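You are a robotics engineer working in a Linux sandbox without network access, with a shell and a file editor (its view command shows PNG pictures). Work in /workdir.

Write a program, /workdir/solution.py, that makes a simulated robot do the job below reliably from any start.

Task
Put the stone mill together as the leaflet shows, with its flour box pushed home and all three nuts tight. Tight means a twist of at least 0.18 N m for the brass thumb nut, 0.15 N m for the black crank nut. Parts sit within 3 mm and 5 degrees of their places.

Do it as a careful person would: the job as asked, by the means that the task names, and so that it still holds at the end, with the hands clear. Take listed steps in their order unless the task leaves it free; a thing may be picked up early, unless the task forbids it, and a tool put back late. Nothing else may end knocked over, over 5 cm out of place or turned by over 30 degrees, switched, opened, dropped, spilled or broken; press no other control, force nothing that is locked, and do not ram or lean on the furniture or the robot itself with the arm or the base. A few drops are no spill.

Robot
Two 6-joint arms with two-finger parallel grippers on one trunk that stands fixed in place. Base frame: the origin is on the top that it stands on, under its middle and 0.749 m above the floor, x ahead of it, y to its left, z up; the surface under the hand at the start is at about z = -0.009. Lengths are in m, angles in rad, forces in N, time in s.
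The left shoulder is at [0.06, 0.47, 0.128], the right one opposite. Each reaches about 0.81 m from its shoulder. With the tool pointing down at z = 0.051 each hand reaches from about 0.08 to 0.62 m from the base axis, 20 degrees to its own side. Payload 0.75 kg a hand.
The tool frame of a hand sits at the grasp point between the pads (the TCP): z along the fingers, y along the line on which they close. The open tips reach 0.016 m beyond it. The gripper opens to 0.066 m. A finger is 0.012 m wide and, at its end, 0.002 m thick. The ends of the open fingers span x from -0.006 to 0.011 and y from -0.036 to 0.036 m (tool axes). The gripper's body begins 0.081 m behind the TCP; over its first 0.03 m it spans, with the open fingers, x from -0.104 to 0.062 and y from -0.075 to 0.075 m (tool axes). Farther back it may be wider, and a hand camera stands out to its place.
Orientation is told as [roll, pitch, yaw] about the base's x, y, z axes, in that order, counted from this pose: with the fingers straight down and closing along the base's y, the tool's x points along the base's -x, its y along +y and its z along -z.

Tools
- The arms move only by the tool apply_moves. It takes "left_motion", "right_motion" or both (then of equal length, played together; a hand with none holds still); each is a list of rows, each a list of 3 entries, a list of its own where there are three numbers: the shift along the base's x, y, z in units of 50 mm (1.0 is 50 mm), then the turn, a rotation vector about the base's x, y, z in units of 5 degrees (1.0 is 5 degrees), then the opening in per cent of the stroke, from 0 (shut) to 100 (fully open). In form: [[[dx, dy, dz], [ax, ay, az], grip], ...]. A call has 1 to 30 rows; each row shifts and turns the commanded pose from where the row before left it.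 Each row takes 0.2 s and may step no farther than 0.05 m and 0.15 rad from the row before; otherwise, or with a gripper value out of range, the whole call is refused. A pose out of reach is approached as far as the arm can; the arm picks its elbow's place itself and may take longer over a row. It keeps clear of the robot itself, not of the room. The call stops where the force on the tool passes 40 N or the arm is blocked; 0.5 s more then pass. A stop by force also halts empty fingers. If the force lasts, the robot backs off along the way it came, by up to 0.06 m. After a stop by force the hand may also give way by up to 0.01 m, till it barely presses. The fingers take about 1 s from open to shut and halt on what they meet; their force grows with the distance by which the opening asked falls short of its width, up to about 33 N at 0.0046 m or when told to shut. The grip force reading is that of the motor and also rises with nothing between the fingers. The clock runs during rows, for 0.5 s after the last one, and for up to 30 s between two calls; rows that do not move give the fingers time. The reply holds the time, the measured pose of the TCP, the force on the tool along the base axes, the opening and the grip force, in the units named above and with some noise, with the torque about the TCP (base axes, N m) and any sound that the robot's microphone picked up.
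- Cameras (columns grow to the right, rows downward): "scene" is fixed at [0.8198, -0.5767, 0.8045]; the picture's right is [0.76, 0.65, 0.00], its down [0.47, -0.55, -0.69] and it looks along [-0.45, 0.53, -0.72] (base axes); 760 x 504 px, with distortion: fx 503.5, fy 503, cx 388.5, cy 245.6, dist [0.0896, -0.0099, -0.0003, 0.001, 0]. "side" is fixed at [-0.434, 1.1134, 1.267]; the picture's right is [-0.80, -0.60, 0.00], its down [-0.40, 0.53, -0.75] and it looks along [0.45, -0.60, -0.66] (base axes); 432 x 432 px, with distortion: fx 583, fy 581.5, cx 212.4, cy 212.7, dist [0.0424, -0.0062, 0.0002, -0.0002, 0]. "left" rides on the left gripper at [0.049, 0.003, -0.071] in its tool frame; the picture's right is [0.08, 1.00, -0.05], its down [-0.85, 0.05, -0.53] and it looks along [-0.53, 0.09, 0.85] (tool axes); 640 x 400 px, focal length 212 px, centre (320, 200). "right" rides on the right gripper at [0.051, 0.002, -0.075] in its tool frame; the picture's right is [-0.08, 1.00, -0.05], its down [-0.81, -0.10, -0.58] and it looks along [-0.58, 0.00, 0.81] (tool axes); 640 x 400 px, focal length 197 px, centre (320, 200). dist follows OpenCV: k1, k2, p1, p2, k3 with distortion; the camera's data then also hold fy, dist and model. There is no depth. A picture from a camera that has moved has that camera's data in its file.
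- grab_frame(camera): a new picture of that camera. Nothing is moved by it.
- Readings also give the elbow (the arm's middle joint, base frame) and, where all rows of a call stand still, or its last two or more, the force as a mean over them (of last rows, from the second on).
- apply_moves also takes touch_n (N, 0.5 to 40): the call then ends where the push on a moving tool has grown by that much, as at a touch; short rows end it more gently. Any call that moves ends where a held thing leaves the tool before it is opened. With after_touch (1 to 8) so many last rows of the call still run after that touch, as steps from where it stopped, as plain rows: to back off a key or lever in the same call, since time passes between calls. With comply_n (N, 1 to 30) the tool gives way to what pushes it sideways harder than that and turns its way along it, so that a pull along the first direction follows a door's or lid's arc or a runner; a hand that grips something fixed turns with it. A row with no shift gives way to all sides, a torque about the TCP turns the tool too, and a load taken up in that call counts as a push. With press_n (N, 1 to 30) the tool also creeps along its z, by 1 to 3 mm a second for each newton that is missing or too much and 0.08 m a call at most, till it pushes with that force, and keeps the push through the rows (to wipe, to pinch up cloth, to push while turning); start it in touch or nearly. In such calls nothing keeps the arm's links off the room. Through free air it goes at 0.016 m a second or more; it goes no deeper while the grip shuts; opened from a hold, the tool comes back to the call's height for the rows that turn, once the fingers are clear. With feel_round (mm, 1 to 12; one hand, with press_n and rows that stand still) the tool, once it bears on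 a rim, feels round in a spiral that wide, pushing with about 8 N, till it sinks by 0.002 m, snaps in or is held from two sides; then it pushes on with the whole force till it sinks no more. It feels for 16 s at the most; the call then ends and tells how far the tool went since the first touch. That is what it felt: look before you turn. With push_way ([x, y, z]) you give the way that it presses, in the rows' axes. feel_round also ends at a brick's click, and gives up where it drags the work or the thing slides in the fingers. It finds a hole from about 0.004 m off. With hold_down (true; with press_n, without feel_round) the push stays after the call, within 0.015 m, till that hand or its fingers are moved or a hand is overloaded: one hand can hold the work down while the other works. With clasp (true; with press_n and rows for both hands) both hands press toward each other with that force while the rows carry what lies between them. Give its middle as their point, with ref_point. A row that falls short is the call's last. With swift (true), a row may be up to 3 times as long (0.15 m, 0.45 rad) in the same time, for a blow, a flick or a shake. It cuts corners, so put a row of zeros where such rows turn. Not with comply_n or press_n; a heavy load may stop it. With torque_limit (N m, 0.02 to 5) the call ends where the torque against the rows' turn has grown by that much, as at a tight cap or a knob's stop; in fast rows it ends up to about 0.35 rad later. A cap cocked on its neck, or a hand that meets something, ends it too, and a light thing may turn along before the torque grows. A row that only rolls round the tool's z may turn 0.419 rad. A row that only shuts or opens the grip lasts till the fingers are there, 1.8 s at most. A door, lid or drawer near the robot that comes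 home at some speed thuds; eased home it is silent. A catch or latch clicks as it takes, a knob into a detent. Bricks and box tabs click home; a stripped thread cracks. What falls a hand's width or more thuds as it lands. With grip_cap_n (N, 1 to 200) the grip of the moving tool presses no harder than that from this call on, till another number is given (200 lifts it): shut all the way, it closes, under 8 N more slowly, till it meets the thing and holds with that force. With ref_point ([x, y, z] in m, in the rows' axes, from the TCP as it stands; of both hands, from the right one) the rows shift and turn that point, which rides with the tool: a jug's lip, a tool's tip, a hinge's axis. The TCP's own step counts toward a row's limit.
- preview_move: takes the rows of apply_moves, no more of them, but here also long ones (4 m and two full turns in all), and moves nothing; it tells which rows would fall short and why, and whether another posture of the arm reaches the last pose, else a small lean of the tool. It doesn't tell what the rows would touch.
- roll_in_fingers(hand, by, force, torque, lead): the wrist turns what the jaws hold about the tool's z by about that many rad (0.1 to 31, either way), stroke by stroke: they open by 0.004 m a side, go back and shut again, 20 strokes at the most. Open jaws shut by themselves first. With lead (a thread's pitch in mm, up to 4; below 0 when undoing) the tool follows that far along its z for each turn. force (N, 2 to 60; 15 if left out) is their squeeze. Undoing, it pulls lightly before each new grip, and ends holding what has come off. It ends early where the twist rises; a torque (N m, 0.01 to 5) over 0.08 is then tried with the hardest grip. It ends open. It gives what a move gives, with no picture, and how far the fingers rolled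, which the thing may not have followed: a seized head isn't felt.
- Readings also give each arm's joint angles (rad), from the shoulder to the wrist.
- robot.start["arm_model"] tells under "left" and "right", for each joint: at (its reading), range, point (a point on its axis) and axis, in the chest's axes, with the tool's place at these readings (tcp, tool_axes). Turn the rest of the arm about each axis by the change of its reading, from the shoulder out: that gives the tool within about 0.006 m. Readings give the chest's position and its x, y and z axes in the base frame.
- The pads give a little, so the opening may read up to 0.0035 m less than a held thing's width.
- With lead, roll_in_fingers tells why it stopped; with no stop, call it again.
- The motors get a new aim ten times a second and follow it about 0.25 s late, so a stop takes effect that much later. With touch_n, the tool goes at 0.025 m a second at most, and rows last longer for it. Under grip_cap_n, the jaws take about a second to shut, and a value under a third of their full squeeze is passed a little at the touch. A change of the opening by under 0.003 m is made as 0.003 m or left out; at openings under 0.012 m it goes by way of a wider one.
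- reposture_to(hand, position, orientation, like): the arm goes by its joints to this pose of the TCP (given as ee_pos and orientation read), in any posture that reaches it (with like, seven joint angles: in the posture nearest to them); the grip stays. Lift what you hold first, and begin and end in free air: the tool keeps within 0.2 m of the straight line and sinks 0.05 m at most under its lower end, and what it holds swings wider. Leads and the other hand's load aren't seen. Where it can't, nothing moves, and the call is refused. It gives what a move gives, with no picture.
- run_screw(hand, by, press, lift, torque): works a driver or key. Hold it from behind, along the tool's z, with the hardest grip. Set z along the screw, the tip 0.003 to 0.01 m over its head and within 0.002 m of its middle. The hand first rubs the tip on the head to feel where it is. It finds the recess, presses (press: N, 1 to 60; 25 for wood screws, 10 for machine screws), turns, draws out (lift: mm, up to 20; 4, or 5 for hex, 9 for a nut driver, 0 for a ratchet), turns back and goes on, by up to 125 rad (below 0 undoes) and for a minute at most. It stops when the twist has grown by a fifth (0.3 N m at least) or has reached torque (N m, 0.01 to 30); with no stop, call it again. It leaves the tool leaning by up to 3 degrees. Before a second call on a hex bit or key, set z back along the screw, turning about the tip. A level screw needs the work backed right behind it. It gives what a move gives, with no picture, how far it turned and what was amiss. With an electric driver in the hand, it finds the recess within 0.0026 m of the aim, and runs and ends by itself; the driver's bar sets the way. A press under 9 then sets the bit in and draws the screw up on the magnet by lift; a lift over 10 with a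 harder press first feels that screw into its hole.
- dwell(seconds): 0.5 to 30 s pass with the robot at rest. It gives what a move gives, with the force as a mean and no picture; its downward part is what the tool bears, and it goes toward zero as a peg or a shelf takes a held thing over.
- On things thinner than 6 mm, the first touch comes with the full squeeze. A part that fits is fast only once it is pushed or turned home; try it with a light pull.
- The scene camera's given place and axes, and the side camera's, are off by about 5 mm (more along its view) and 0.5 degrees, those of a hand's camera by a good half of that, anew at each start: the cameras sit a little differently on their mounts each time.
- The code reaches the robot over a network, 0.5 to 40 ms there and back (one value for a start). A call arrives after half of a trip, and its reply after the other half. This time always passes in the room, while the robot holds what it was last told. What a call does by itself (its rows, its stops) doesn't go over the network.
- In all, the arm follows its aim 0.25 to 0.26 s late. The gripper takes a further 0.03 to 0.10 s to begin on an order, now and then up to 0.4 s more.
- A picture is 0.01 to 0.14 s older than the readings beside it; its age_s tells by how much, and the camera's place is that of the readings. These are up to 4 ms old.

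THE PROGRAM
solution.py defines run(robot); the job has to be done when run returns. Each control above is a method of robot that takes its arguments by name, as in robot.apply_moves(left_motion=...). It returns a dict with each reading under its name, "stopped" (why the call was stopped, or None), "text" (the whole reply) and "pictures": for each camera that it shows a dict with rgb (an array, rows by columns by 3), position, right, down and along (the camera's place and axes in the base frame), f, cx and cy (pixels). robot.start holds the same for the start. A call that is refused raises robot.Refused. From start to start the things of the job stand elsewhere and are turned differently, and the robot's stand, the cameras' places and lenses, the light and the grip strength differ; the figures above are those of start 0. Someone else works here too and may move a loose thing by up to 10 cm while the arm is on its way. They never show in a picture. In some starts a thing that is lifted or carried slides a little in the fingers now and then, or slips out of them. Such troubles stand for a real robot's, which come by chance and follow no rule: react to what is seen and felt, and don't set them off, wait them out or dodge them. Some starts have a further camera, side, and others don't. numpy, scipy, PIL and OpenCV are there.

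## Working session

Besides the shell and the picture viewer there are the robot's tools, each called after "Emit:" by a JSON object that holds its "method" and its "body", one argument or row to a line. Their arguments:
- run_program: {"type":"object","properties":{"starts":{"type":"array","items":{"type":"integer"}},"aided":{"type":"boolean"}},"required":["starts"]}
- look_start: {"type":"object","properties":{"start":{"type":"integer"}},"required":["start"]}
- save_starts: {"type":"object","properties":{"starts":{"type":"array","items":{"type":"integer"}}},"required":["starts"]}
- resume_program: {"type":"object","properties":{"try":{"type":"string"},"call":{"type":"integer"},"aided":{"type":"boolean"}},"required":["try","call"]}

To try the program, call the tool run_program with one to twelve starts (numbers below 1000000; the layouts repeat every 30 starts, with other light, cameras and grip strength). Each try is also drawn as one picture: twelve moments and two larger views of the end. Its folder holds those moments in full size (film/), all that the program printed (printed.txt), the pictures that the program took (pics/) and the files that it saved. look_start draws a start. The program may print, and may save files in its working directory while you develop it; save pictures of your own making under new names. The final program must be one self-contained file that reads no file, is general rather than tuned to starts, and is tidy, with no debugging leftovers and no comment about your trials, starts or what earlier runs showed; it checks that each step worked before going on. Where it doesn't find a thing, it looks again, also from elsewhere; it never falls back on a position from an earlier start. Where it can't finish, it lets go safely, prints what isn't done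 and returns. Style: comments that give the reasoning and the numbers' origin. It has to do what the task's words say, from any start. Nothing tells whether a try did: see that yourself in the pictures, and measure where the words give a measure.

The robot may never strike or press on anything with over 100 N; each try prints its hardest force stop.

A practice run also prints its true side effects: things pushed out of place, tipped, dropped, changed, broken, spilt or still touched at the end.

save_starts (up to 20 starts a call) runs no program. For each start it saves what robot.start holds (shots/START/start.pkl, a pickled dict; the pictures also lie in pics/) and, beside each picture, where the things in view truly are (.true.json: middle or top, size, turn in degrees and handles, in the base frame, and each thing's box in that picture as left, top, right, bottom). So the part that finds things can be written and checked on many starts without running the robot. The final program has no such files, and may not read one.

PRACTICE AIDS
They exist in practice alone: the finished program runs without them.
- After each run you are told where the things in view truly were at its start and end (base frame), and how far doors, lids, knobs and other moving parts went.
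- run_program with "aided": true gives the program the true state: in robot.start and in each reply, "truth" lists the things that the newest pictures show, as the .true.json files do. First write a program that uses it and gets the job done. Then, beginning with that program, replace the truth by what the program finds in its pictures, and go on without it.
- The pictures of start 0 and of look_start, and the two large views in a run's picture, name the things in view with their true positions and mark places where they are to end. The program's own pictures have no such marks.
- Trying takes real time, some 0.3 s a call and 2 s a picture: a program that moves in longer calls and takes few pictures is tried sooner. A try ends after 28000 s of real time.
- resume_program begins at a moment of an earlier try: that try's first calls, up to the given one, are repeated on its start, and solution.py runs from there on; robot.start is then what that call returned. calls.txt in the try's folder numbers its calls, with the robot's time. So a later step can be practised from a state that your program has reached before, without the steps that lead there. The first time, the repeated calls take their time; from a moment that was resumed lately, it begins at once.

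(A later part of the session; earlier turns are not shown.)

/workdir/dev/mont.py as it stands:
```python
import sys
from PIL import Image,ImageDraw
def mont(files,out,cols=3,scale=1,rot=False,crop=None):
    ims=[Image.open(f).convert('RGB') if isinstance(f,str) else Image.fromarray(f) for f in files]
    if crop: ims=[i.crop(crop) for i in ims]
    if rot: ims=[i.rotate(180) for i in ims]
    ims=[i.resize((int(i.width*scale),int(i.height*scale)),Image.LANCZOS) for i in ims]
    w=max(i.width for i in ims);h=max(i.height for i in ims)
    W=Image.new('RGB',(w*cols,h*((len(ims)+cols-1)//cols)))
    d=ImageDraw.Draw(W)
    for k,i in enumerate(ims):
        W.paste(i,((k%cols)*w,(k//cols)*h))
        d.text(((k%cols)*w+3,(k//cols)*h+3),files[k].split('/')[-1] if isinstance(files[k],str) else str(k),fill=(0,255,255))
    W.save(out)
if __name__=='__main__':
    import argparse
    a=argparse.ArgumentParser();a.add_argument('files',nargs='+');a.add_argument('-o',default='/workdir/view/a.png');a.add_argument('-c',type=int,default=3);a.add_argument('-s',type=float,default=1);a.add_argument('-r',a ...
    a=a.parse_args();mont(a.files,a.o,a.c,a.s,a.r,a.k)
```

```bash
cd /workdir && awk -F'[][ ]' '$2>=1137' runs/033_start303/out.log | cut -c1-230 | head -90; cat dev/hooks.py | head -150
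```

```text
[1137 2349s]   anchor [-0.7 -0.2 -0.3  0.2 -0.1  0.2]
[1137 2349s]   anchor [-0.9 -1.9  0.7  0.2 -0.1  0.5]
[1137 2349s]  SEEN crank 2 0.57 [ -1.8  -2.  187.3   0.2   5.9 -90.5] [([-4.1, -42.8, 178.8], -91, 6)]
[1137 2349s] STATE before crank nut cpu 412 ['320736']
[1137 2349s] ===== crank nut
[1137 2349s] REACH crank nut right cost 2.9 tilt -20 w 24 [ 263.   -253.     -6.32] -> [390.65 -38.25 180.72]
[1141 2359s]   spot crank nut sup 0.67 n 128 [ 1.4 -1.2 -0.6  0.   0.  -1.1] z -0.6 
[1142 2360s]   settle 1 [-1.  -0.1 -0.5 -0.   0.3 -0.2]
[1143 2360s]   spot crank nut sup 0.66 n 137 [-0.4  0.1  0.1  0.   0.  -0.9] z -0.5 
[1144 2361s]   settle 1 [-0.9 -0.7 -0.6  0.1  0.4  0.2]
[1145 2362s]   settle 1 [-0.6 -0.  -0.9 -0.2 -0.1 -0.1]
[1146 2363s]   settle 1 [-0.   0.7 -0.6 -0.3 -0.1  0.1]
[1149 2366s]   hold sup 0.69 n 104 [-0.4 -0.   0.4  0.2  0.3 -0. ] w 22.7
[1153 2374s]   anchor [-1.   0.1  1.3 -0.1 -0.2 -0.2]
[1153 2374s]   hold sup 0.57 n 186 [ -4.2   0.1  -3.9  -0.  -42.6   0.1] w 22.7
[1157 2383s]   anchor [ 0.4  0.3 -1.2  0.1  0.1 -0.2]
[1157 2383s]   hold sup 0.46 n 187 [ 0.6  0.1 -0.7  0.1  0.5  0.1] w 22.7
[1159 2385s]   anchor [-0.2 -0.1  0.5  0.1  0.  -0. ]
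[1159 2385s]   hold sup 0.48 n 192 [ 0.4 -0.1 -0.3 -0.   0.8 -0. ] w 22.7
[1161 2388s]   settle 2 [ 1.7 -0.2  4.1  0.7 -0.4 -0.2]
[1162 2389s]     to [ -0.1 207.9] err [ 1.6  0.8  5.5  0.7 -0.5 -0.3] F [-6. -9.  9.] 
[1163 2391s]     to [ -0.7 217.7] err [ 1.5 -0.  -4.  -0.2  0.1 -0.3] F [-12. -14.  -5.] 
[1164 2391s]   anchor [-0.   0.1 -0.  -0.1  0.  -0.1]
[1164 2391s]   hold sup 0.49 n 192 [ 0.4 -0.1 -0.5 -0.   0.3  0. ] w 22.7
[1165 2393s]     to [ -0.7 207.9] err [ 1.2 -0.1  5.8  0.6 -0.7  0. ] F [15. 16.  9.] 
[1166 2394s]     to [ -0.1 218. ] err [ 1.   2.2 -3.7 -0.2  0.3 -0.1] F [-14. -15.  -6.] 
[1167 2394s]   anchor [-0.1 -0.1 -0.1  0.1 -0.  -0. ]
[1167 2394s]   hold sup 0.50 n 193 [ 0.4 -0.  -0.2  0.1  1.1 -0. ] w 22.7
[1168 2397s]     to [ -0.1 207.9] err [-0.2  1.6  6.1  0.9 -0.2 -0.1] F [10. 12.  7.] 
[1169 2398s]     to [  1.  218.3] err [ 1.5  1.3 -3.6 -0.3  0.3 -0.1] F [-13. -15.  -6.] 
[1170 2398s]   anchor [ 0.3  0.2 -0.2 -0.  -0.  -0. ]
[1170 2398s]   hold sup 0.48 n 193 [ 0.1  0.  -0.   0.1  0.4  0.1] w 22.7
[1171 2400s]     to [  1.  207.9] err [ 1.   0.7  6.   0.4 -0.4  0. ] F [15. 16.  9.] 
[1172 2401s]     to [ -2.2 218.2] err [-1.7 -0.7 -4.  -0.6  0.4 -0.1] F [ 9.  9. -2.] 
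[1173 2401s]   anchor [-0.1 -0.1  0.5 -0.   0.   0.1]
[1173 2401s]   hold sup 0.54 n 196 [ 1.1  0.1 -1.   0.3  0.9  0.2] w 22.7
[1174 2404s]     to [ -2.2 207.9] err [-0.2 -0.   6.   0.4 -0.5 -0.2] F [13. 14.  9.] 
[1175 2406s]     to [ -0.1 207.9] err [-1.3  0.7  5.9  0.3  0.2  0.1] F [-18. -21.   2.] 
[1176 2407s]     to [  1.8 218.1] err [ 0.3  1.  -3.8 -0.4  0.2  0.1] F [-16. -16.  -7.] 
[1177 2407s]   anchor [-0.1 -0.3 -0.1  0.1 -0.  -0. ]
[1177 2407s]   hold sup 0.51 n 199 [ 0.8 -0.1 -0.8 -0.   1.2 -0.1] w 22.7
[1178 2409s]     to [  1.8 207.9] err [ 0.7  0.6  6.3  0.7 -0.2 -0. ] F [ 2.  0. 18.] 
[1179 2410s]     to [ -0.6 218.6] err [ 3.2 -2.9 -3.6 -0.8  0.1 -0.7] F [-13. -19.  -7.] 
[1180 2410s]   anchor [ 0.1  0.2 -0.3 -0.   0.1 -0. ]
[1180 2410s]   hold sup 0.44 n 206 [ 1.1 -0.2 -1.4 -0.   0.2 -0.1] w 22.7
[1181 2413s]     to [ -0.6 207.9] err [ 1.7 -2.2  7.6  0.4 -0.5 -0.3] F [15. 14. 10.] 
[1182 2414s]     to [ -1.7 219.9] err [ 0.3  0.9  2.7  0.1 -0.2  0.1] F [-2. -0. -7.] 
[1183 2414s]   anchor [ 0.1  0.1  0.2 -0.  -0.1 -0. ]
[1183 2414s]   hold sup 0.55 n 206 [ 0.6  0.3 -0.5  0.4  0.5  0.3] w 22.7
[1184 2416s]     to [ -1.7 211.8] err [ 1.7 -0.8  2.7  0.1 -0.4 -0.1] F [16. 17.  9.] 
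[1185 2418s]     to [ -0.1 207.9] err [ 1.  -0.5  6.3  0.5 -0.3 -0.3] F [-11. -17.   5.] 
[1186 2419s]     to [  3.  218.5] err [-1.7 -1.  -3.5 -0.7  0.6  0.2] F [-19. -21.  -6.] 
[1187 2419s]   anchor [-0.2 -0.2  0.2  0.1  0.  -0.1]
[1187 2419s]   hold sup 0.53 n 211 [ 0.7 -0.1 -0.9  0.2  0.8  0.1] w 22.7
[1188 2422s]     to [  3.  207.9] err [-1.6 -0.8  7.5  0.4  0.1  0.1] F [ 4.  1. 23.] 
[1189 2423s]     to [ -3.3 219.8] err [-1.   0.4 -0.1  0.   0.   0.2] F [ 2.  3. -8.] 
[1190 2423s]   anchor [ 0.1  0.1 -0.5 -0.1 -0.1  0. ]
[1190 2423s]   hold sup 0.51 n 205 [-0.1  0.1  0.2  0.4  0.2  0.3] w 22.7
[1191 2425s]     to [ -3.3 207.9] err [-0.8 -0.4  7.8  0.7 -0.5 -0. ] F [13. 16. 10.] 
[1192 2427s]     to [ -0.1 207.9] err [-2.9  1.1  7.7  0.5 -0.3  0.4] F [-16. -16.   6.] 
[1193 2428s]     to [  1.2 220.1] err [ 0.1  1.4 -4.4 -0.4  0.3  0.1] F [-15. -16.  -8.] 
[1194 2428s]   anchor [-0.  -0.2  0.1  0.  -0.   0. ]
[1194 2428s]   hold sup 0.53 n 215 [ 1.4 -0.3 -1.3  0.   2.  -0.2] w 22.7
[1194 2428s]  EASE crank nut False 33 [  1.3  -1.3 217.2   0.2   1.6 -89.7] [([-2.3, -7.0, 197.8], -83, 35)]
[1195 2430s] PRINT At the crank nut: the crank nut doesn't go on.
[1195 2430s] STATE before crank nut cpu 427 ['320736']
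[1195 2430s] ===== crank nut
[1195 2430s] PRINT Stopped, since there is no place for the crank nut. Not done: crank nut.
[1195 2430s] PRINT The right hand couldn't be taken clear.
[1195 2430s] cpu 424.831262769


# ---------------------------------------------------------------- dev only
import pickle, sys, time, traceback
np.set_printoptions(precision=2, suppress=True, linewidth=220)
class Tap:
    def __init__(s, robot, n=0):
        s.t0 = time.time(); s.r = robot; s.start = robot.start; s.Refused = robot.Refused; s.n = n; s.t = 0; s.truth = {}; s.last = []
        s.f = open('out.log', 'w'); s.views = []; s.moves = []; s.take(robot.start); s.texts = open('texts.log', 'w')
    def take(s, r):
        s.t = r.get('t', s.t)
        if r.get('truth') and r.get('pictures'):
            s.last = r['truth']
            for t in r['truth']:
                s.truth[(t['name'], tuple(t['centre']))] = t
    def __getattr__(s, k):
        def call(**kw):
            s.n += 1
            if time.time() - s.t0 > LIMIT: raise RuntimeError('out of real time')
            try: r = getattr(s.r, k)(**kw)
            except s.Refused as e: log('   REFUSED', k, e); raise
            s.take(r)
            L = [l for l in r.get('text', '').split('\n') if l and not l.startswith(('left_', 'right_', 'chest', 't:', 'left joints', 'right joints'))]
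            if k != 'grab_frame': print(s.n, k, {a: (len(b) if a.endswith('motion') else b) for a, b in kw.items()}, L, file=s.texts)
            if r.get('stopped'): log('   STOP', k, r['stopped'])
            for l in L:
                if 'out of reach' in l: log('   REACH', l[-90:])
                if 'sound' in l.lower() or 'heard' in l.lower(): log('   SOUND', l)
            return r
        return call
TAP = None; DRY = False; LIMIT = 1e9
def log(*a):
    if TAP is None: print(*a)
    else: print('[%d %.0fs]' % (TAP.n, TAP.t), *a, file=TAP.f, flush=True)
def wrap_method(cls, name):
    def deco(fn):
        old = getattr(cls, name)
        setattr(cls, name, lambda self, *a, **k: fn(old, self, *a, **k))
    return deco
def brief(b): return None if b is None else (b.name, b.pose.copy(), b.scale)
@wrap_method(Bench, 'look')
def _(old, self, arm):
    v = old(self, arm); v.n = TAP.n
    TAP.views.append(dict(n=TAP.n, side=arm.side, pose=v.pose.copy(), tool=arm.pose, told=arm.told, told_pose=arm.told_pose, opening=arm.opening, mount=arm.mount, other=(self.other(arm).joints, self.other(arm).opening),
                          mill=[brief(b) for b in self.mill], loose=[brief(b) for b in self.loose], held={a.side: brief(a.held) for a in self.arms}, truth=TAP.last, scale=self.scale))
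    return v
@wrap_method(Arm, 'follow')
def _(old, self, path, *a, **k):
    q0, l0 = self.joints, self.lead.copy()
    r = old(self, path, *a, **k)
    TAP.moves.append(dict(n=TAP.n, side=self.side, q0=q0, l0=l0, path=np.array(path), q1=self.joints, l1=self.lead.copy(), k=k, ok=r, held=self.held and self.held.name, F=self.reply[self.side + '_wrist_force'], T=self.reply[self.side + '_ft_torque'], w=self.opening, g=self.reply[self.side + '_finger_force']))
    return r
def dev_run(robot, fn, n=0):
    global TAP
    TAP = Tap(robot, n); t = time.process_time()
    try: fn(TAP)
    except Exception:
        log(traceback.format_exc()); print('CRASH', traceback.format_exc()[-300:])
    log('cpu', time.process_time() - t)
    pickle.dump((TAP.views, TAP.moves), open('log.pkl', 'wb')); TAP.texts.close()
def overlay(view,bodies,others=(),k=3,crop=None,rot=True,pad=12,size=None):
    P=[view.project(view.edges(b,[*others,*[o for o in bodies if o is not b]])[0]) for b in bodies]
    if crop=='auto':
        A=np.vstack(P)
        if len(A)==0: A=np.array([[0,0],view.size])
        c=(A.min(0)+A.max(0))/2;h=min((A.max(0)-A.min(0)).max()/2+pad,199)
        c=np.clip(c,h,view.size-h);crop=(int(c[0]-h),int(c[1]-h),int(c[0]-h)+int(2*h),int(c[1]-h)+int(2*h))
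    if crop is None: crop=(0,0,*view.size)
    im=view.picture['rgb'].astype(np.float32)[crop[1]:crop[3],crop[0]:crop[2]]
    if size: k=size/max(im.shape[:2])
    im=cv2.resize(im,None,fx=k,fy=k,interpolation=cv2.INTER_CUBIC).clip(0,255)
    im=(255*(im/255)**0.8).astype(np.uint8)
    for i,p in enumerate(P):
        for u in (p-crop[:2]+0.5)*k-0.5: cv2.circle(im,(int(round(u[0]*8)),int(round(u[1]*8))),6,[(0,255,0),(255,0,255),(0,255,255),(255,255,0)][i%4],-1,cv2.LINE_AA,3)
    return np.ascontiguousarray(im[::-1,::-1]) if rot and view.size[0]==640 else im
TN={'flour box':'box','brass bush':'bush','grey bed stone':'bed','steel spindle':'spindle','beige runner stone':'runner','stone casing':'casing','wooden hopper':'hopper','black pillar':'pillar','green bridge':'bridge','orange crank':'crank','brass thumb nut':'thumb nut','black crank nut':'crank nut','spindle block':'block'}
def true_bodies(T,sc):
    out=[]
    for t in T:
        P=shift(*t['centre'][:2],t['foot_top_z'][0])@turn(2,t['yaw']*DEG)
        if t['name']=='leaflet': out.append(Body('leaflet',LEAFLET,P,t['size'][0]/.420))
        elif t['name'] in TN:
            n=TN[t['name']];S=SHAPES[n]
            if n in('casing','bridge','box','bed'):P=P@turn(2,np.pi/2)
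            out.append(Body(n,S,P@shift(*(-S.middle[:2]*sc*MM)),sc))
    return out

import os
from PIL import Image
def note(view, bodies, tag='', others=()):
    if TAP is None or DRY: return
    os.makedirs('ov', exist_ok=True)
    Image.fromarray(overlay(view, bodies, others, crop='auto', size=480, pad=25)).save('ov/%04d%s.jpg' % (getattr(view, 'n', TAP.n), tag), quality=90)
def mm(step): return np.r_[step[:3] * 1000, step[3:] / DEG].round(1)
def true_now(name): return [(t['centre'], t['yaw'], t['tilt'], t['foot_top_z']) for t in TAP.last if TN.get(t['name']) == name]
class Pk(pickle.Pickler):
    def persistent_id(s, o):
        if o is TAP: return 'tap'
        if isinstance(o, Seat): return SEATS.index(o)
        if isinstance(o, type) and globals().get(o.__name__) is o: return o.__name__
        if isinstance(o, Shape):
            for k, v in {**globals(), **SHAPES}.items():
                if v is o: return k
class Up(pickle.Unpickler):
    def persistent_load(s, k): return TAP if k == 'tap' else SEATS[k] if isinstance(k, int) else {**globals(), **SHAPES}[k]
def save_state(J, tag):
    if DRY: return
    with open('state_%d.pkl' % TAP.n, 'wb') as f: Pk(f).dump(J.__dict__)
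    pickle.dump((TAP.views, TAP.moves), open('log.pkl', 'wb'))
def load_state(cls, path):
    J = cls.__new__(cls); J.__dict__.update(Up(open(path, 'rb')).load()); TAP.n = int(path.split('_')[-1][:-4])
    for a in J.arms: a.read(TAP.start)
    TAP.start = pickle.load(open('/workdir/shots/%d/start.pkl' % (int(path.split('start')[1].split('/')[0]) % 30), 'rb'))
    return J
def in_mill(J, P): return np.r_[J.mill[0].to_shape(P[:3, 3]), step_between(np.eye(4), inverse(J.mill[0].pose @ turn(2, heading(inverse(J.mill[0].pose) @ P))) @ P)[3:5] / DEG, heading(inverse(J.mill[0].pose) @ P) / DEG].round(1)
def true_in_mill(J, name):
    return [(J.mill[0].to_shape(np.r_[c[:2], z[0]]).round(1).tolist(), round(y - heading(J.mill[0].pose) / DEG), t) for c, y, t, z in true_now(name) if norm(c[:2] - J.mill[0].pose[:2, 3]) < .12]
def after(cls, name, before=None):
    """log after a method, whatever way it ends; a fault in the logging must not end the run"""
    def deco(fn):
        old = getattr(cls, name)
        def new(self, *a, **k):
            r = b = None
            try: b = before and before(self, *a, **k)
            except Exception: log('HOOK', name, traceback.format_exc()[-200:])
            try: r = old(self, *a, **k); return r
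            finally:
                try: fn(self, r, b, *a, **k)
                except Exception: log('HOOK', name, traceback.format_exc()[-200:])
        setattr(cls, name, new)
    return deco
_print = print
def print(*a, **k):
    _print(*a, **k)
    if not k and TAP: log('PRINT', *a)
def tilt_of(g): return round(lean(g @ turn(0, np.pi)) / DEG * np.sign(g[2, 0]))
@after(Hands, 'spot', lambda s, p, *a: p.pose)
def _(s, f, P, part, views, reach):
    if not QUIET: log('  spot', part.name, f and 'sup %.2f n %d' % (f.support, f.count), mm(step_between(P, part.pose)), 'z %.1f' % ((part.pose[2, 3] - s.table) * 1000), '' if f else true_now(part.name)); note(views[-1], [part], 'spot')
@after(Hands, 'check_hold', lambda s, arm, v: arm.held.pose)
def _(s, f, P, arm, view):
    log('  hold', 'sup %.2f n %d' % (f.support, f.count), mm(step_between(P, arm.held.pose)), 'w %.1f' % (arm.opening * 1000))
    note(view, [arm.held.at(view.pose @ inverse(arm.mount) @ arm.held.pose)] + (s.mill if norm(arm.pose[:2, 3] - s.mill[0].pose[:2, 3]) < (.22 if arm.held.name == 'box' else .1) else []), 'hold')
QUIET = []
@after(MillFinder, 'anchor', lambda s, v, *a: v.pose @ shift(z=.09))
def _(s, c, P, *a): QUIET or log('  anchor', None if c is None else mm(step_between(P, c @ P)))
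@after(MillFinder, 'calibrate', lambda s, b: QUIET.append(1))
def _(s, V, _, b): QUIET.pop(); log('MILL', b.pose[:3, 3] * 1000, 'yaw %.1f scale %.4f' % (heading(b.pose) / DEG, b.scale), V and len(V), [round(t['size'][2] / .1484, 3) for t in TAP.truth.values() if 'steel' in t['name']], [round(t['yaw'] + 90) for t in TAP.truth.values() if t['name'] == 'leaflet'])
@after(Hands, 'tell_way_up', lambda s, *a: QUIET.append(1))
```

```bash
cd /workdir && ls runs/033_start303/ov | tail -22; python dev/mont.py runs/033_start303/ov/1149hold.jpg runs/033_start303/ov/1153hold.jpg runs/033_start303/ov/1157hold.jpg runs/033_start303/ov/1159hold.jpg runs/033_start303/ov/1170hold.jpg runs/033_start303/ov/1194hold.jpg -c 3 -s 1
```

```text
1117hold.jpg
1119hold.jpg
1126hold.jpg
1129seen.jpg
1134seen.jpg
1137seen.jpg
1141spot.jpg
1143spot.jpg
1149hold.jpg
1153hold.jpg
1157hold.jpg
1159hold.jpg
1164hold.jpg
1167hold.jpg
1170hold.jpg
1173hold.jpg
1177hold.jpg
1180hold.jpg
1183hold.jpg
1187hold.jpg
1190hold.jpg
1194hold.jpg
```

View /workdir/view/a.png

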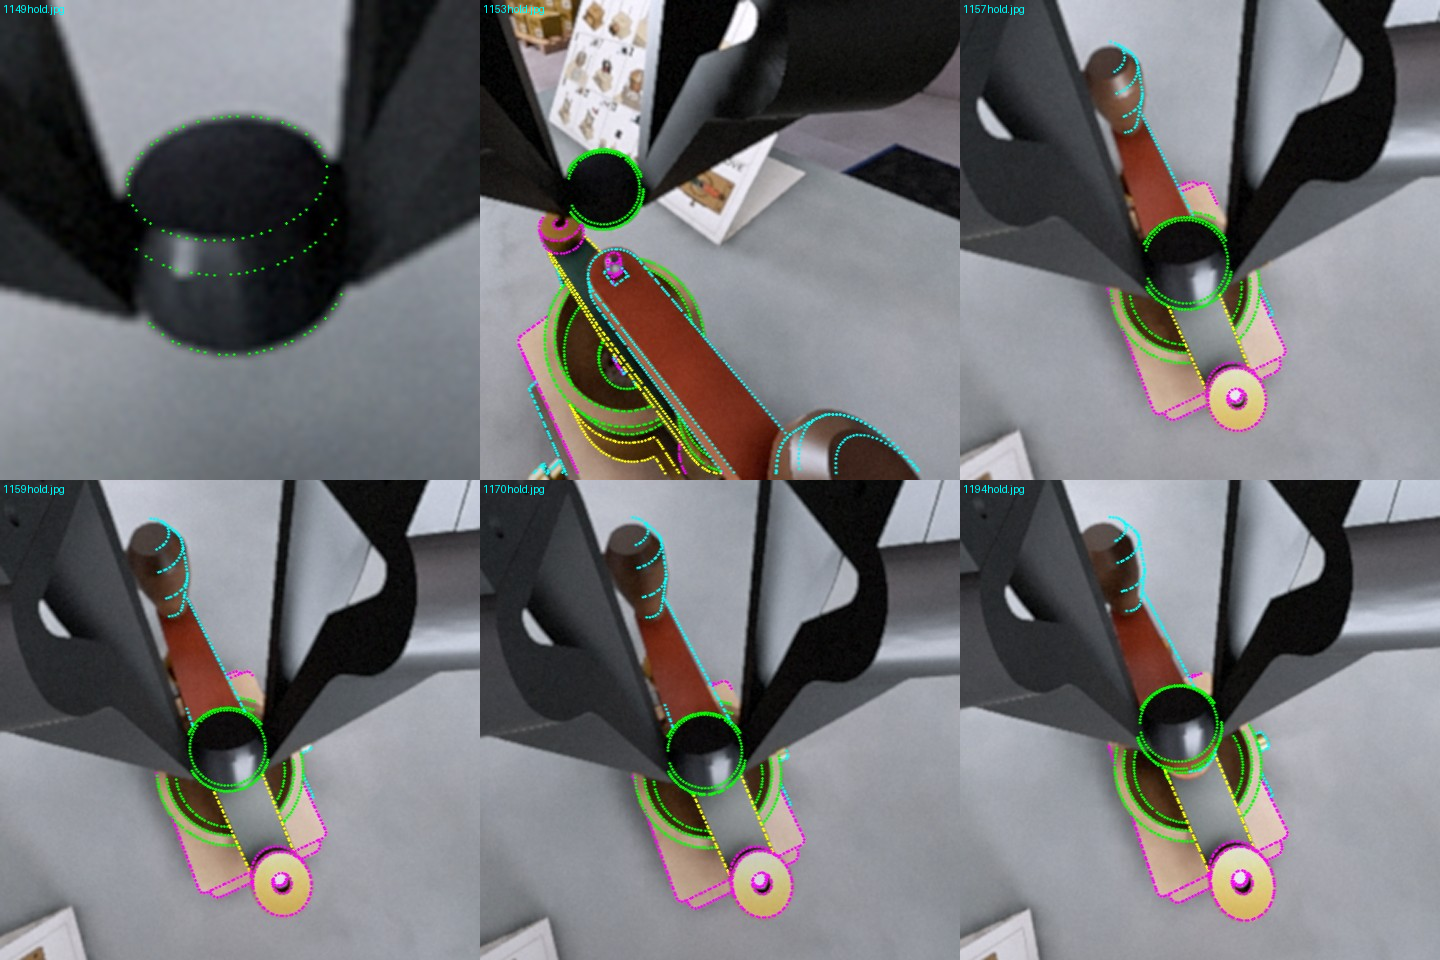

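```bash
cd /workdir && cat src/c_vision.py && cat dev/holdreplay.py
```

```text
# ======================================================================================
# Pictures, and fitting a solid's edges to them
# ======================================================================================

def ramp(values, low, high):
    return np.clip((values - low) / (high - low), 0, 1)


def blur(image, spread):
    return cv2.GaussianBlur(np.float32(image), (0, 0), spread)


class View:
    """A picture with its camera; blockers are solids known to stand in the way."""

    def __init__(self, picture, pose=None, blockers=()):
        self.picture = picture
        axes = np.c_[picture["right"], picture["down"], picture["along"]]
        told = make_pose(Rotation.from_matrix(axes).as_matrix(), picture["position"])
        self.pose = told if pose is None else pose
        self.focal = np.array([picture["f"], picture.get("fy", picture["f"])])
        self.centre = np.array([picture["cx"], picture["cy"]]) - 0.5  # to array indices
        self.lens = picture.get("dist", (0, 0))[:2]
        self.size = np.array(picture["rgb"].shape[1::-1])
        self.blockers = list(blockers)

    @property
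    def eye(self):
        return self.pose[:3, 3]

    @property
    @functools.lru_cache(6)  # a few at a time: they are large
    def smooth(self):
        return blur(self.picture["rgb"], 0.6)

    def project(self, points):
        local = (points - self.eye) @ self.pose[:3, :3]
        flat = local[..., :2] / np.maximum(local[..., 2:], 1e-4)
        r2 = np.sum(flat ** 2, -1, keepdims=True).clip(0, 2)
        return flat * (1 + self.lens[0] * r2 + self.lens[1] * r2 ** 2) * self.focal + self.centre

    def rays(self, pixels):
        flat = bent = (pixels - self.centre) / self.focal
        for _ in range(4):
            r2 = np.sum(flat ** 2, -1, keepdims=True)
            flat = bent / (1 + self.lens[0] * r2 + self.lens[1] * r2 ** 2)
        return unit(np.concatenate([flat, np.ones_like(flat[..., :1])], -1)) @ self.pose[:3, :3].T

    def sample(self, pixels, image=None):
        pixels = np.asarray(pixels, np.float32)
        image = self.smooth if image is None else image
        grid = pixels.reshape(len(pixels), -1, 2)
        values = cv2.remap(image, grid, None, cv2.INTER_LINEAR, borderMode=cv2.BORDER_REPLICATE)
        return values.reshape(pixels.shape[:-1] + image.shape[2:])

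    def shows(self, points, others=()):
        """Which points are in the picture, and hidden neither by blockers nor by others."""
        pixels = self.project(points)
        shown = np.all((pixels > 3) & (pixels < self.size - 4), 1)
        for body in self.blockers + list(others):
            aside = norm(np.cross(unit(points - self.eye), body.middle - self.eye))
            near = shown & (aside < body.radius)
            if near.any():
                shown[near] = ~body.hides(self.eye, points[near])
        return shown

    def edges(self, body, others=(), gap=2.0):
        """Points and directions (base frame) of the body's visible edges, some pixels apart."""
        shape = body.shape
        sight = body.to_shape(self.eye) - shape.points
        rim = np.sum(shape.face_a * sight, 1) * np.sum(shape.face_b * sight, 1) < 0
        points = body.to_world(shape.points[shape.crease | rim])
        along = shape.tangents[shape.crease | rim] @ body.pose[:3, :3].T * body.scale * MM
        length = norm(self.project(points + along) - self.project(points)).clip(0, gap)
        keep = np.diff(np.floor(np.cumsum(length) / gap), prepend=0) > 0
        keep[keep] = self.shows(points[keep], [body, *others])
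        return points[keep], unit(along[keep])

    def gradients(self):
        """The strength and the direction of the edge at each pixel, both from 0 to 255."""
        gx, gy = (cv2.Sobel(self.smooth, cv2.CV_32F, i, 1 - i, scale=1 / 8) for i in (1, 0))
        xx, xy, yy, light = (cv2.transform(colours, np.ones((1, 3)))
                             for colours in (gx * gx, gx * gy, gy * gy, self.smooth))
        return (np.uint8(255 * edge_strength(np.sqrt(xx + yy), light / 3)),
                np.uint8(cv2.phase(xx - yy, 2 * xy) * 255 / (2 * np.pi)))

    @property
    @functools.lru_cache(8)
    def edge_maps(self):
        """How clear an edge of each of 12 directions lies within 2 px of each pixel."""
        strength, direction = self.gradients
        shares = np.cos(2 * np.pi * (np.arange(0.5, 256) / 255 - np.arange(12)[:, None] / 12))
        maps = (cv2.multiply(strength, cv2.LUT(direction, share), scale=1 / 255)
                for share in np.uint8(255 * shares.clip(0) ** 4))
        return np.array([cv2.blur(cv2.dilate(edges, None), (3, 3)) for edges in maps])

    def edge_cells(self, points, along):
        """The nearest pixel and the direction's number for points on edges."""
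        pixels = self.project(points)
        du, dv = np.moveaxis(self.project(points + 1e-4 * along) - pixels, -1, 0)
        bins = np.round(np.arctan2(du, -dv) * 12 / np.pi).astype(int) % 12
        return np.round(pixels).astype(int), bins

    def move_scores(self, points, along, moves):
        """The mean edge map under the points, for each of many small moves of them."""
        pixels, bins = self.edge_cells(apply(moves, points), along @ inverse(moves)[:, :3, :3])
        u, v = np.moveaxis(pixels.clip(0, self.size - 1), -1, 0)
        return self.edge_maps[bins, v, u].sum(-1) / (255 * max(len(points), 1))

    def shift_scores(self, points, along, reach):
        """The mean edge map under the points, for every shift of the picture up to reach."""
        pixels, bins = self.edge_cells(points, along)
        scores = np.zeros((2 * reach + 1,) * 2, np.float32)
        for (u, v), k in zip(pixels - reach, bins):
            patch = self.edge_maps[k][max(v, 0):v + 2 * reach + 1, max(u, 0):u + 2 * reach + 1]
            scores[max(-v, 0):, max(-u, 0):][:patch.shape[0], :patch.shape[1]] += patch
        return scores / (255 * max(len(points), 1))

    def contrast(self, points, along, reach):
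        """The change of colour across edges, every half pixel out to reach on both sides."""
        pixels = self.project(points)
        lengthwise = unit(self.project(points + 1e-4 * along) - pixels)
        across = lengthwise[:, ::-1] * [1, -1]
        offsets = np.arange(-2 * reach - 2, 2 * reach + 3) / 2
        line = pixels[:, None] + offsets[:, None] * across[:, None]
        colour = sum(self.sample(line + k * lengthwise[:, None]) for k in (-1, 0, 1)) / 3
        change = norm(colour[:, 2:] - colour[:, :-2])
        return offsets[1:-1], across, change, colour[:, 1:-1].mean(2)


def edge_strength(change, brightness):
    """0 to 1; a step of about 5 % of the local brightness a pixel counts half."""
    return change ** 2 / (change ** 2 + (3 + 0.06 * brightness) ** 2)


def match_edges(view, points, along, spread):
    """For each edge point: pixels to the likeliest edge in the picture, its weight, and how
    that distance changes as the point moves."""
    offsets, across, change, brightness = view.contrast(points, along, int(2.5 * spread) + 4)
    before, here, after = change[:, 6:-8], change[:, 7:-7], change[:, 8:-6]
    # Sharpened pictures ring beside a strong edge; such side peaks aren't edges.
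    strongest = ndimage.maximum_filter1d(change, 9, axis=1)[:, 7:-7]
    peak = (here >= before) & (here > after) & (here > 0.45 * strongest)
    place = offsets[7:-7] + 0.25 * (before - after) / np.minimum(before + after - 2 * here, -1e-6)
    # A true edge has a calm side; a stone's speckles have none.
    unrest = ndimage.uniform_filter1d(change, 7, axis=1)
    clear = (here - 1.2 * np.minimum(unrest[:, :-14], unrest[:, 14:])).clip(0)
    weight = peak * edge_strength(clear, brightness[:, 7:-7]) * np.exp(-0.5 * (place / spread) ** 2)
    best = np.arange(len(points)), weight.argmax(1)
    pixels = view.project(points)
    slope = np.stack([np.sum((view.project(points + 1e-5 * axis) - pixels) * across, 1) / 1e-5
                      for axis in np.eye(3)], 1)
    return np.where(weight[best] > 0, place[best], 0), weight[best], slope


class Fit:
    """A fitted pose, the share of the edges that the pictures bear out (its support), and the
    pictures' information (inverse covariance) on a step of that pose.

    A thing that is there has a support of 0.4 to 0.9, as the light goes; wood grain and clutter
    alone give up to about 0.35. Limits on support lie near that gap: above it where a thing is
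    searched for, below it where it is merely checked to be still there."""

    def __init__(self, pose, support=0.0, count=0, information=np.zeros((6, 6))):
        self.pose, self.support, self.count, self.information = pose, support, count, information


def fit_pose(views, bodies, leeway, others=(), spreads=(3, 2, 1.3, 0.8), prior=None, pivot=None):
    """Move bodies (as one) till their edges lie on the pictures'. leeway is the standard
    deviation of three shifts, and of three turns about the pivot, from the first one's prior.
    spreads tell how many pixels off an edge is looked for, round by round."""
    start = pose = bodies[0].pose
    prior = start if prior is None else prior
    freedoms = np.eye(6)
    if pivot is not None:
        freedoms[:3, 3:] = np.cross(prior[:3, 3] - pivot, np.eye(3)).T
    stiffness = freedoms.T @ np.diag(1 / np.maximum(leeway, 1e-6) ** 2) @ freedoms
    for k, spread in enumerate(spreads):
        if k in (0, len(spreads) - 2):  # what is visible changes little on the way
            moved = [body.at(pose @ inverse(start) @ body.pose) for body in bodies]
            seen = []
            for view in views:
                found = [view.edges(body, [*others, *(b for b in moved if b is not body)])
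                         for body in moved]
                points, along = (np.vstack(part) for part in zip(*found))
                if len(points):
                    seen.append((view, apply(inverse(pose), points), along @ pose[:3, :3]))
            if sum(len(points) for _, points, _ in seen) < 6:
                return Fit(start)
        for _ in range(3):
            rows = []
            for view, points, along in seen:
                arm = points @ pose[:3, :3].T
                miss, weight, slope = match_edges(view, arm + pose[:3, 3],
                                                  along @ pose[:3, :3].T, spread)
                rows.append(np.c_[miss, weight, slope, np.cross(arm, slope)])
            rows = np.vstack(rows)
            # Neighbouring points err together, so each counts as being good to 1.5 px only.
            weighted = rows[:, 2:] * rows[:, 1:2] / max(spread, 1.5) ** 2
            information = weighted.T @ rows[:, 2:]
            pull = weighted.T @ rows[:, 0] + stiffness @ step_between(pose, prior)
            pose = nudged(pose, np.linalg.solve(information + stiffness, pull))
    return Fit(pose, rows[:, 1].mean(), len(rows), information)


def search(views, body, poses, reach, slop=0.0, others=()):
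    """Slide the body from each pose over the table by up to reach. Gives (score, pose) for the
    best place of each, best first. Each picture may be off by slop, in m at the body."""
    steps = np.linspace(-reach, reach, 2 * int(reach / 0.001) + 1)
    moves = np.transpose(combinations(steps, steps, [0]))
    results = []
    for pose in poses:
        total, weights = np.zeros(len(moves)), 2.0  # a few points alone must not win
        for view in views:
            points, along = view.edges(body.at(pose), others, gap=3.5)
            if len(points) > 5:
                middle = points.mean(0)
                pixels = np.round(view.project(middle + moves) - view.project(middle)).astype(int)
                play = int(slop * view.focal[0] / norm(middle - view.eye))
                span = min(np.abs(pixels).max() + play, 90)
                scores = view.shift_scores(points, along, span)
                scores = ndimage.maximum_filter(scores, 2 * play + 1)
                column, row = (pixels + span).clip(0, 2 * span).T
                total += np.sqrt(len(points)) * scores[row, column]
                weights += np.sqrt(len(points))
        results.append((total.max() / weights, shift(*moves[total.argmax()]) @ pose))
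    return sorted(results, key=lambda result: -result[0])


def sight_search(view, body, reach):
    """The body's pose that suits a picture whose camera may be turned by some degrees."""
    def swung(pose, step):
        return nudged(shift(*view.eye), step) @ shift(*-view.eye) @ pose

    best, sight = (0.0, body.pose), body.middle - view.eye
    for roll, zoom in itertools.product(np.arange(-6, 7, 2) * DEG, (-0.06, -0.02, 0.02, 0.06)):
        pose = swung(body.pose, np.r_[zoom * sight, roll * unit(sight)])
        for span in (reach, 8):
            points, along = view.edges(body.at(pose), gap=5)
            if len(points) < 20:
                break
            _, score, _, peak = cv2.minMaxLoc(view.shift_scores(points, along, span))
            seen = view.rays(view.project(points.mean(0)) + peak - span)
            pose = swung(pose, np.r_[0, 0, 0, np.cross(unit(points.mean(0) - view.eye), seen)])
        else:
            best = max(best, (score, pose), key=lambda result: result[0])
    return best[1]
from lib import *
class A: pass
ims=[]
for spec in sys.argv[1:]:
    r,ns=spec.split(':');r='runs/'+r;V,_=pickle.load(open(r+'/log.pkl','rb'));J=Job.__new__(Job);a=A();a.held=None
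    for v in V:
        if str(v['n']) not in ns.split(','): continue
        a.held=a.held or body(v['held'][v['side']]);a.mount=v['mount'];J.mill=[body(b) for b in v['mill']];W=logged_view(r,v);P0=a.held.pose
        t=time.time();f=J.check_hold(a,W);P=v['tool']@a.held.pose
        print(v['n'],'%.2f %d'%(f.support,f.count),(step_between(P0,a.held.pose)*([1000]*3+[1/DEG]*3)).round(1),'lean %.0f'%(lean(P)/DEG),[t['tilt'] for t in v['truth'] if TN.get(t['name'])==a.held.name],'%.1fs'%(time.time()-t))
        ims.append(overlay(W,[a.held.at(P)],crop='auto',size=400,pad=25))
mont(ims,'view/a.png',4)
```

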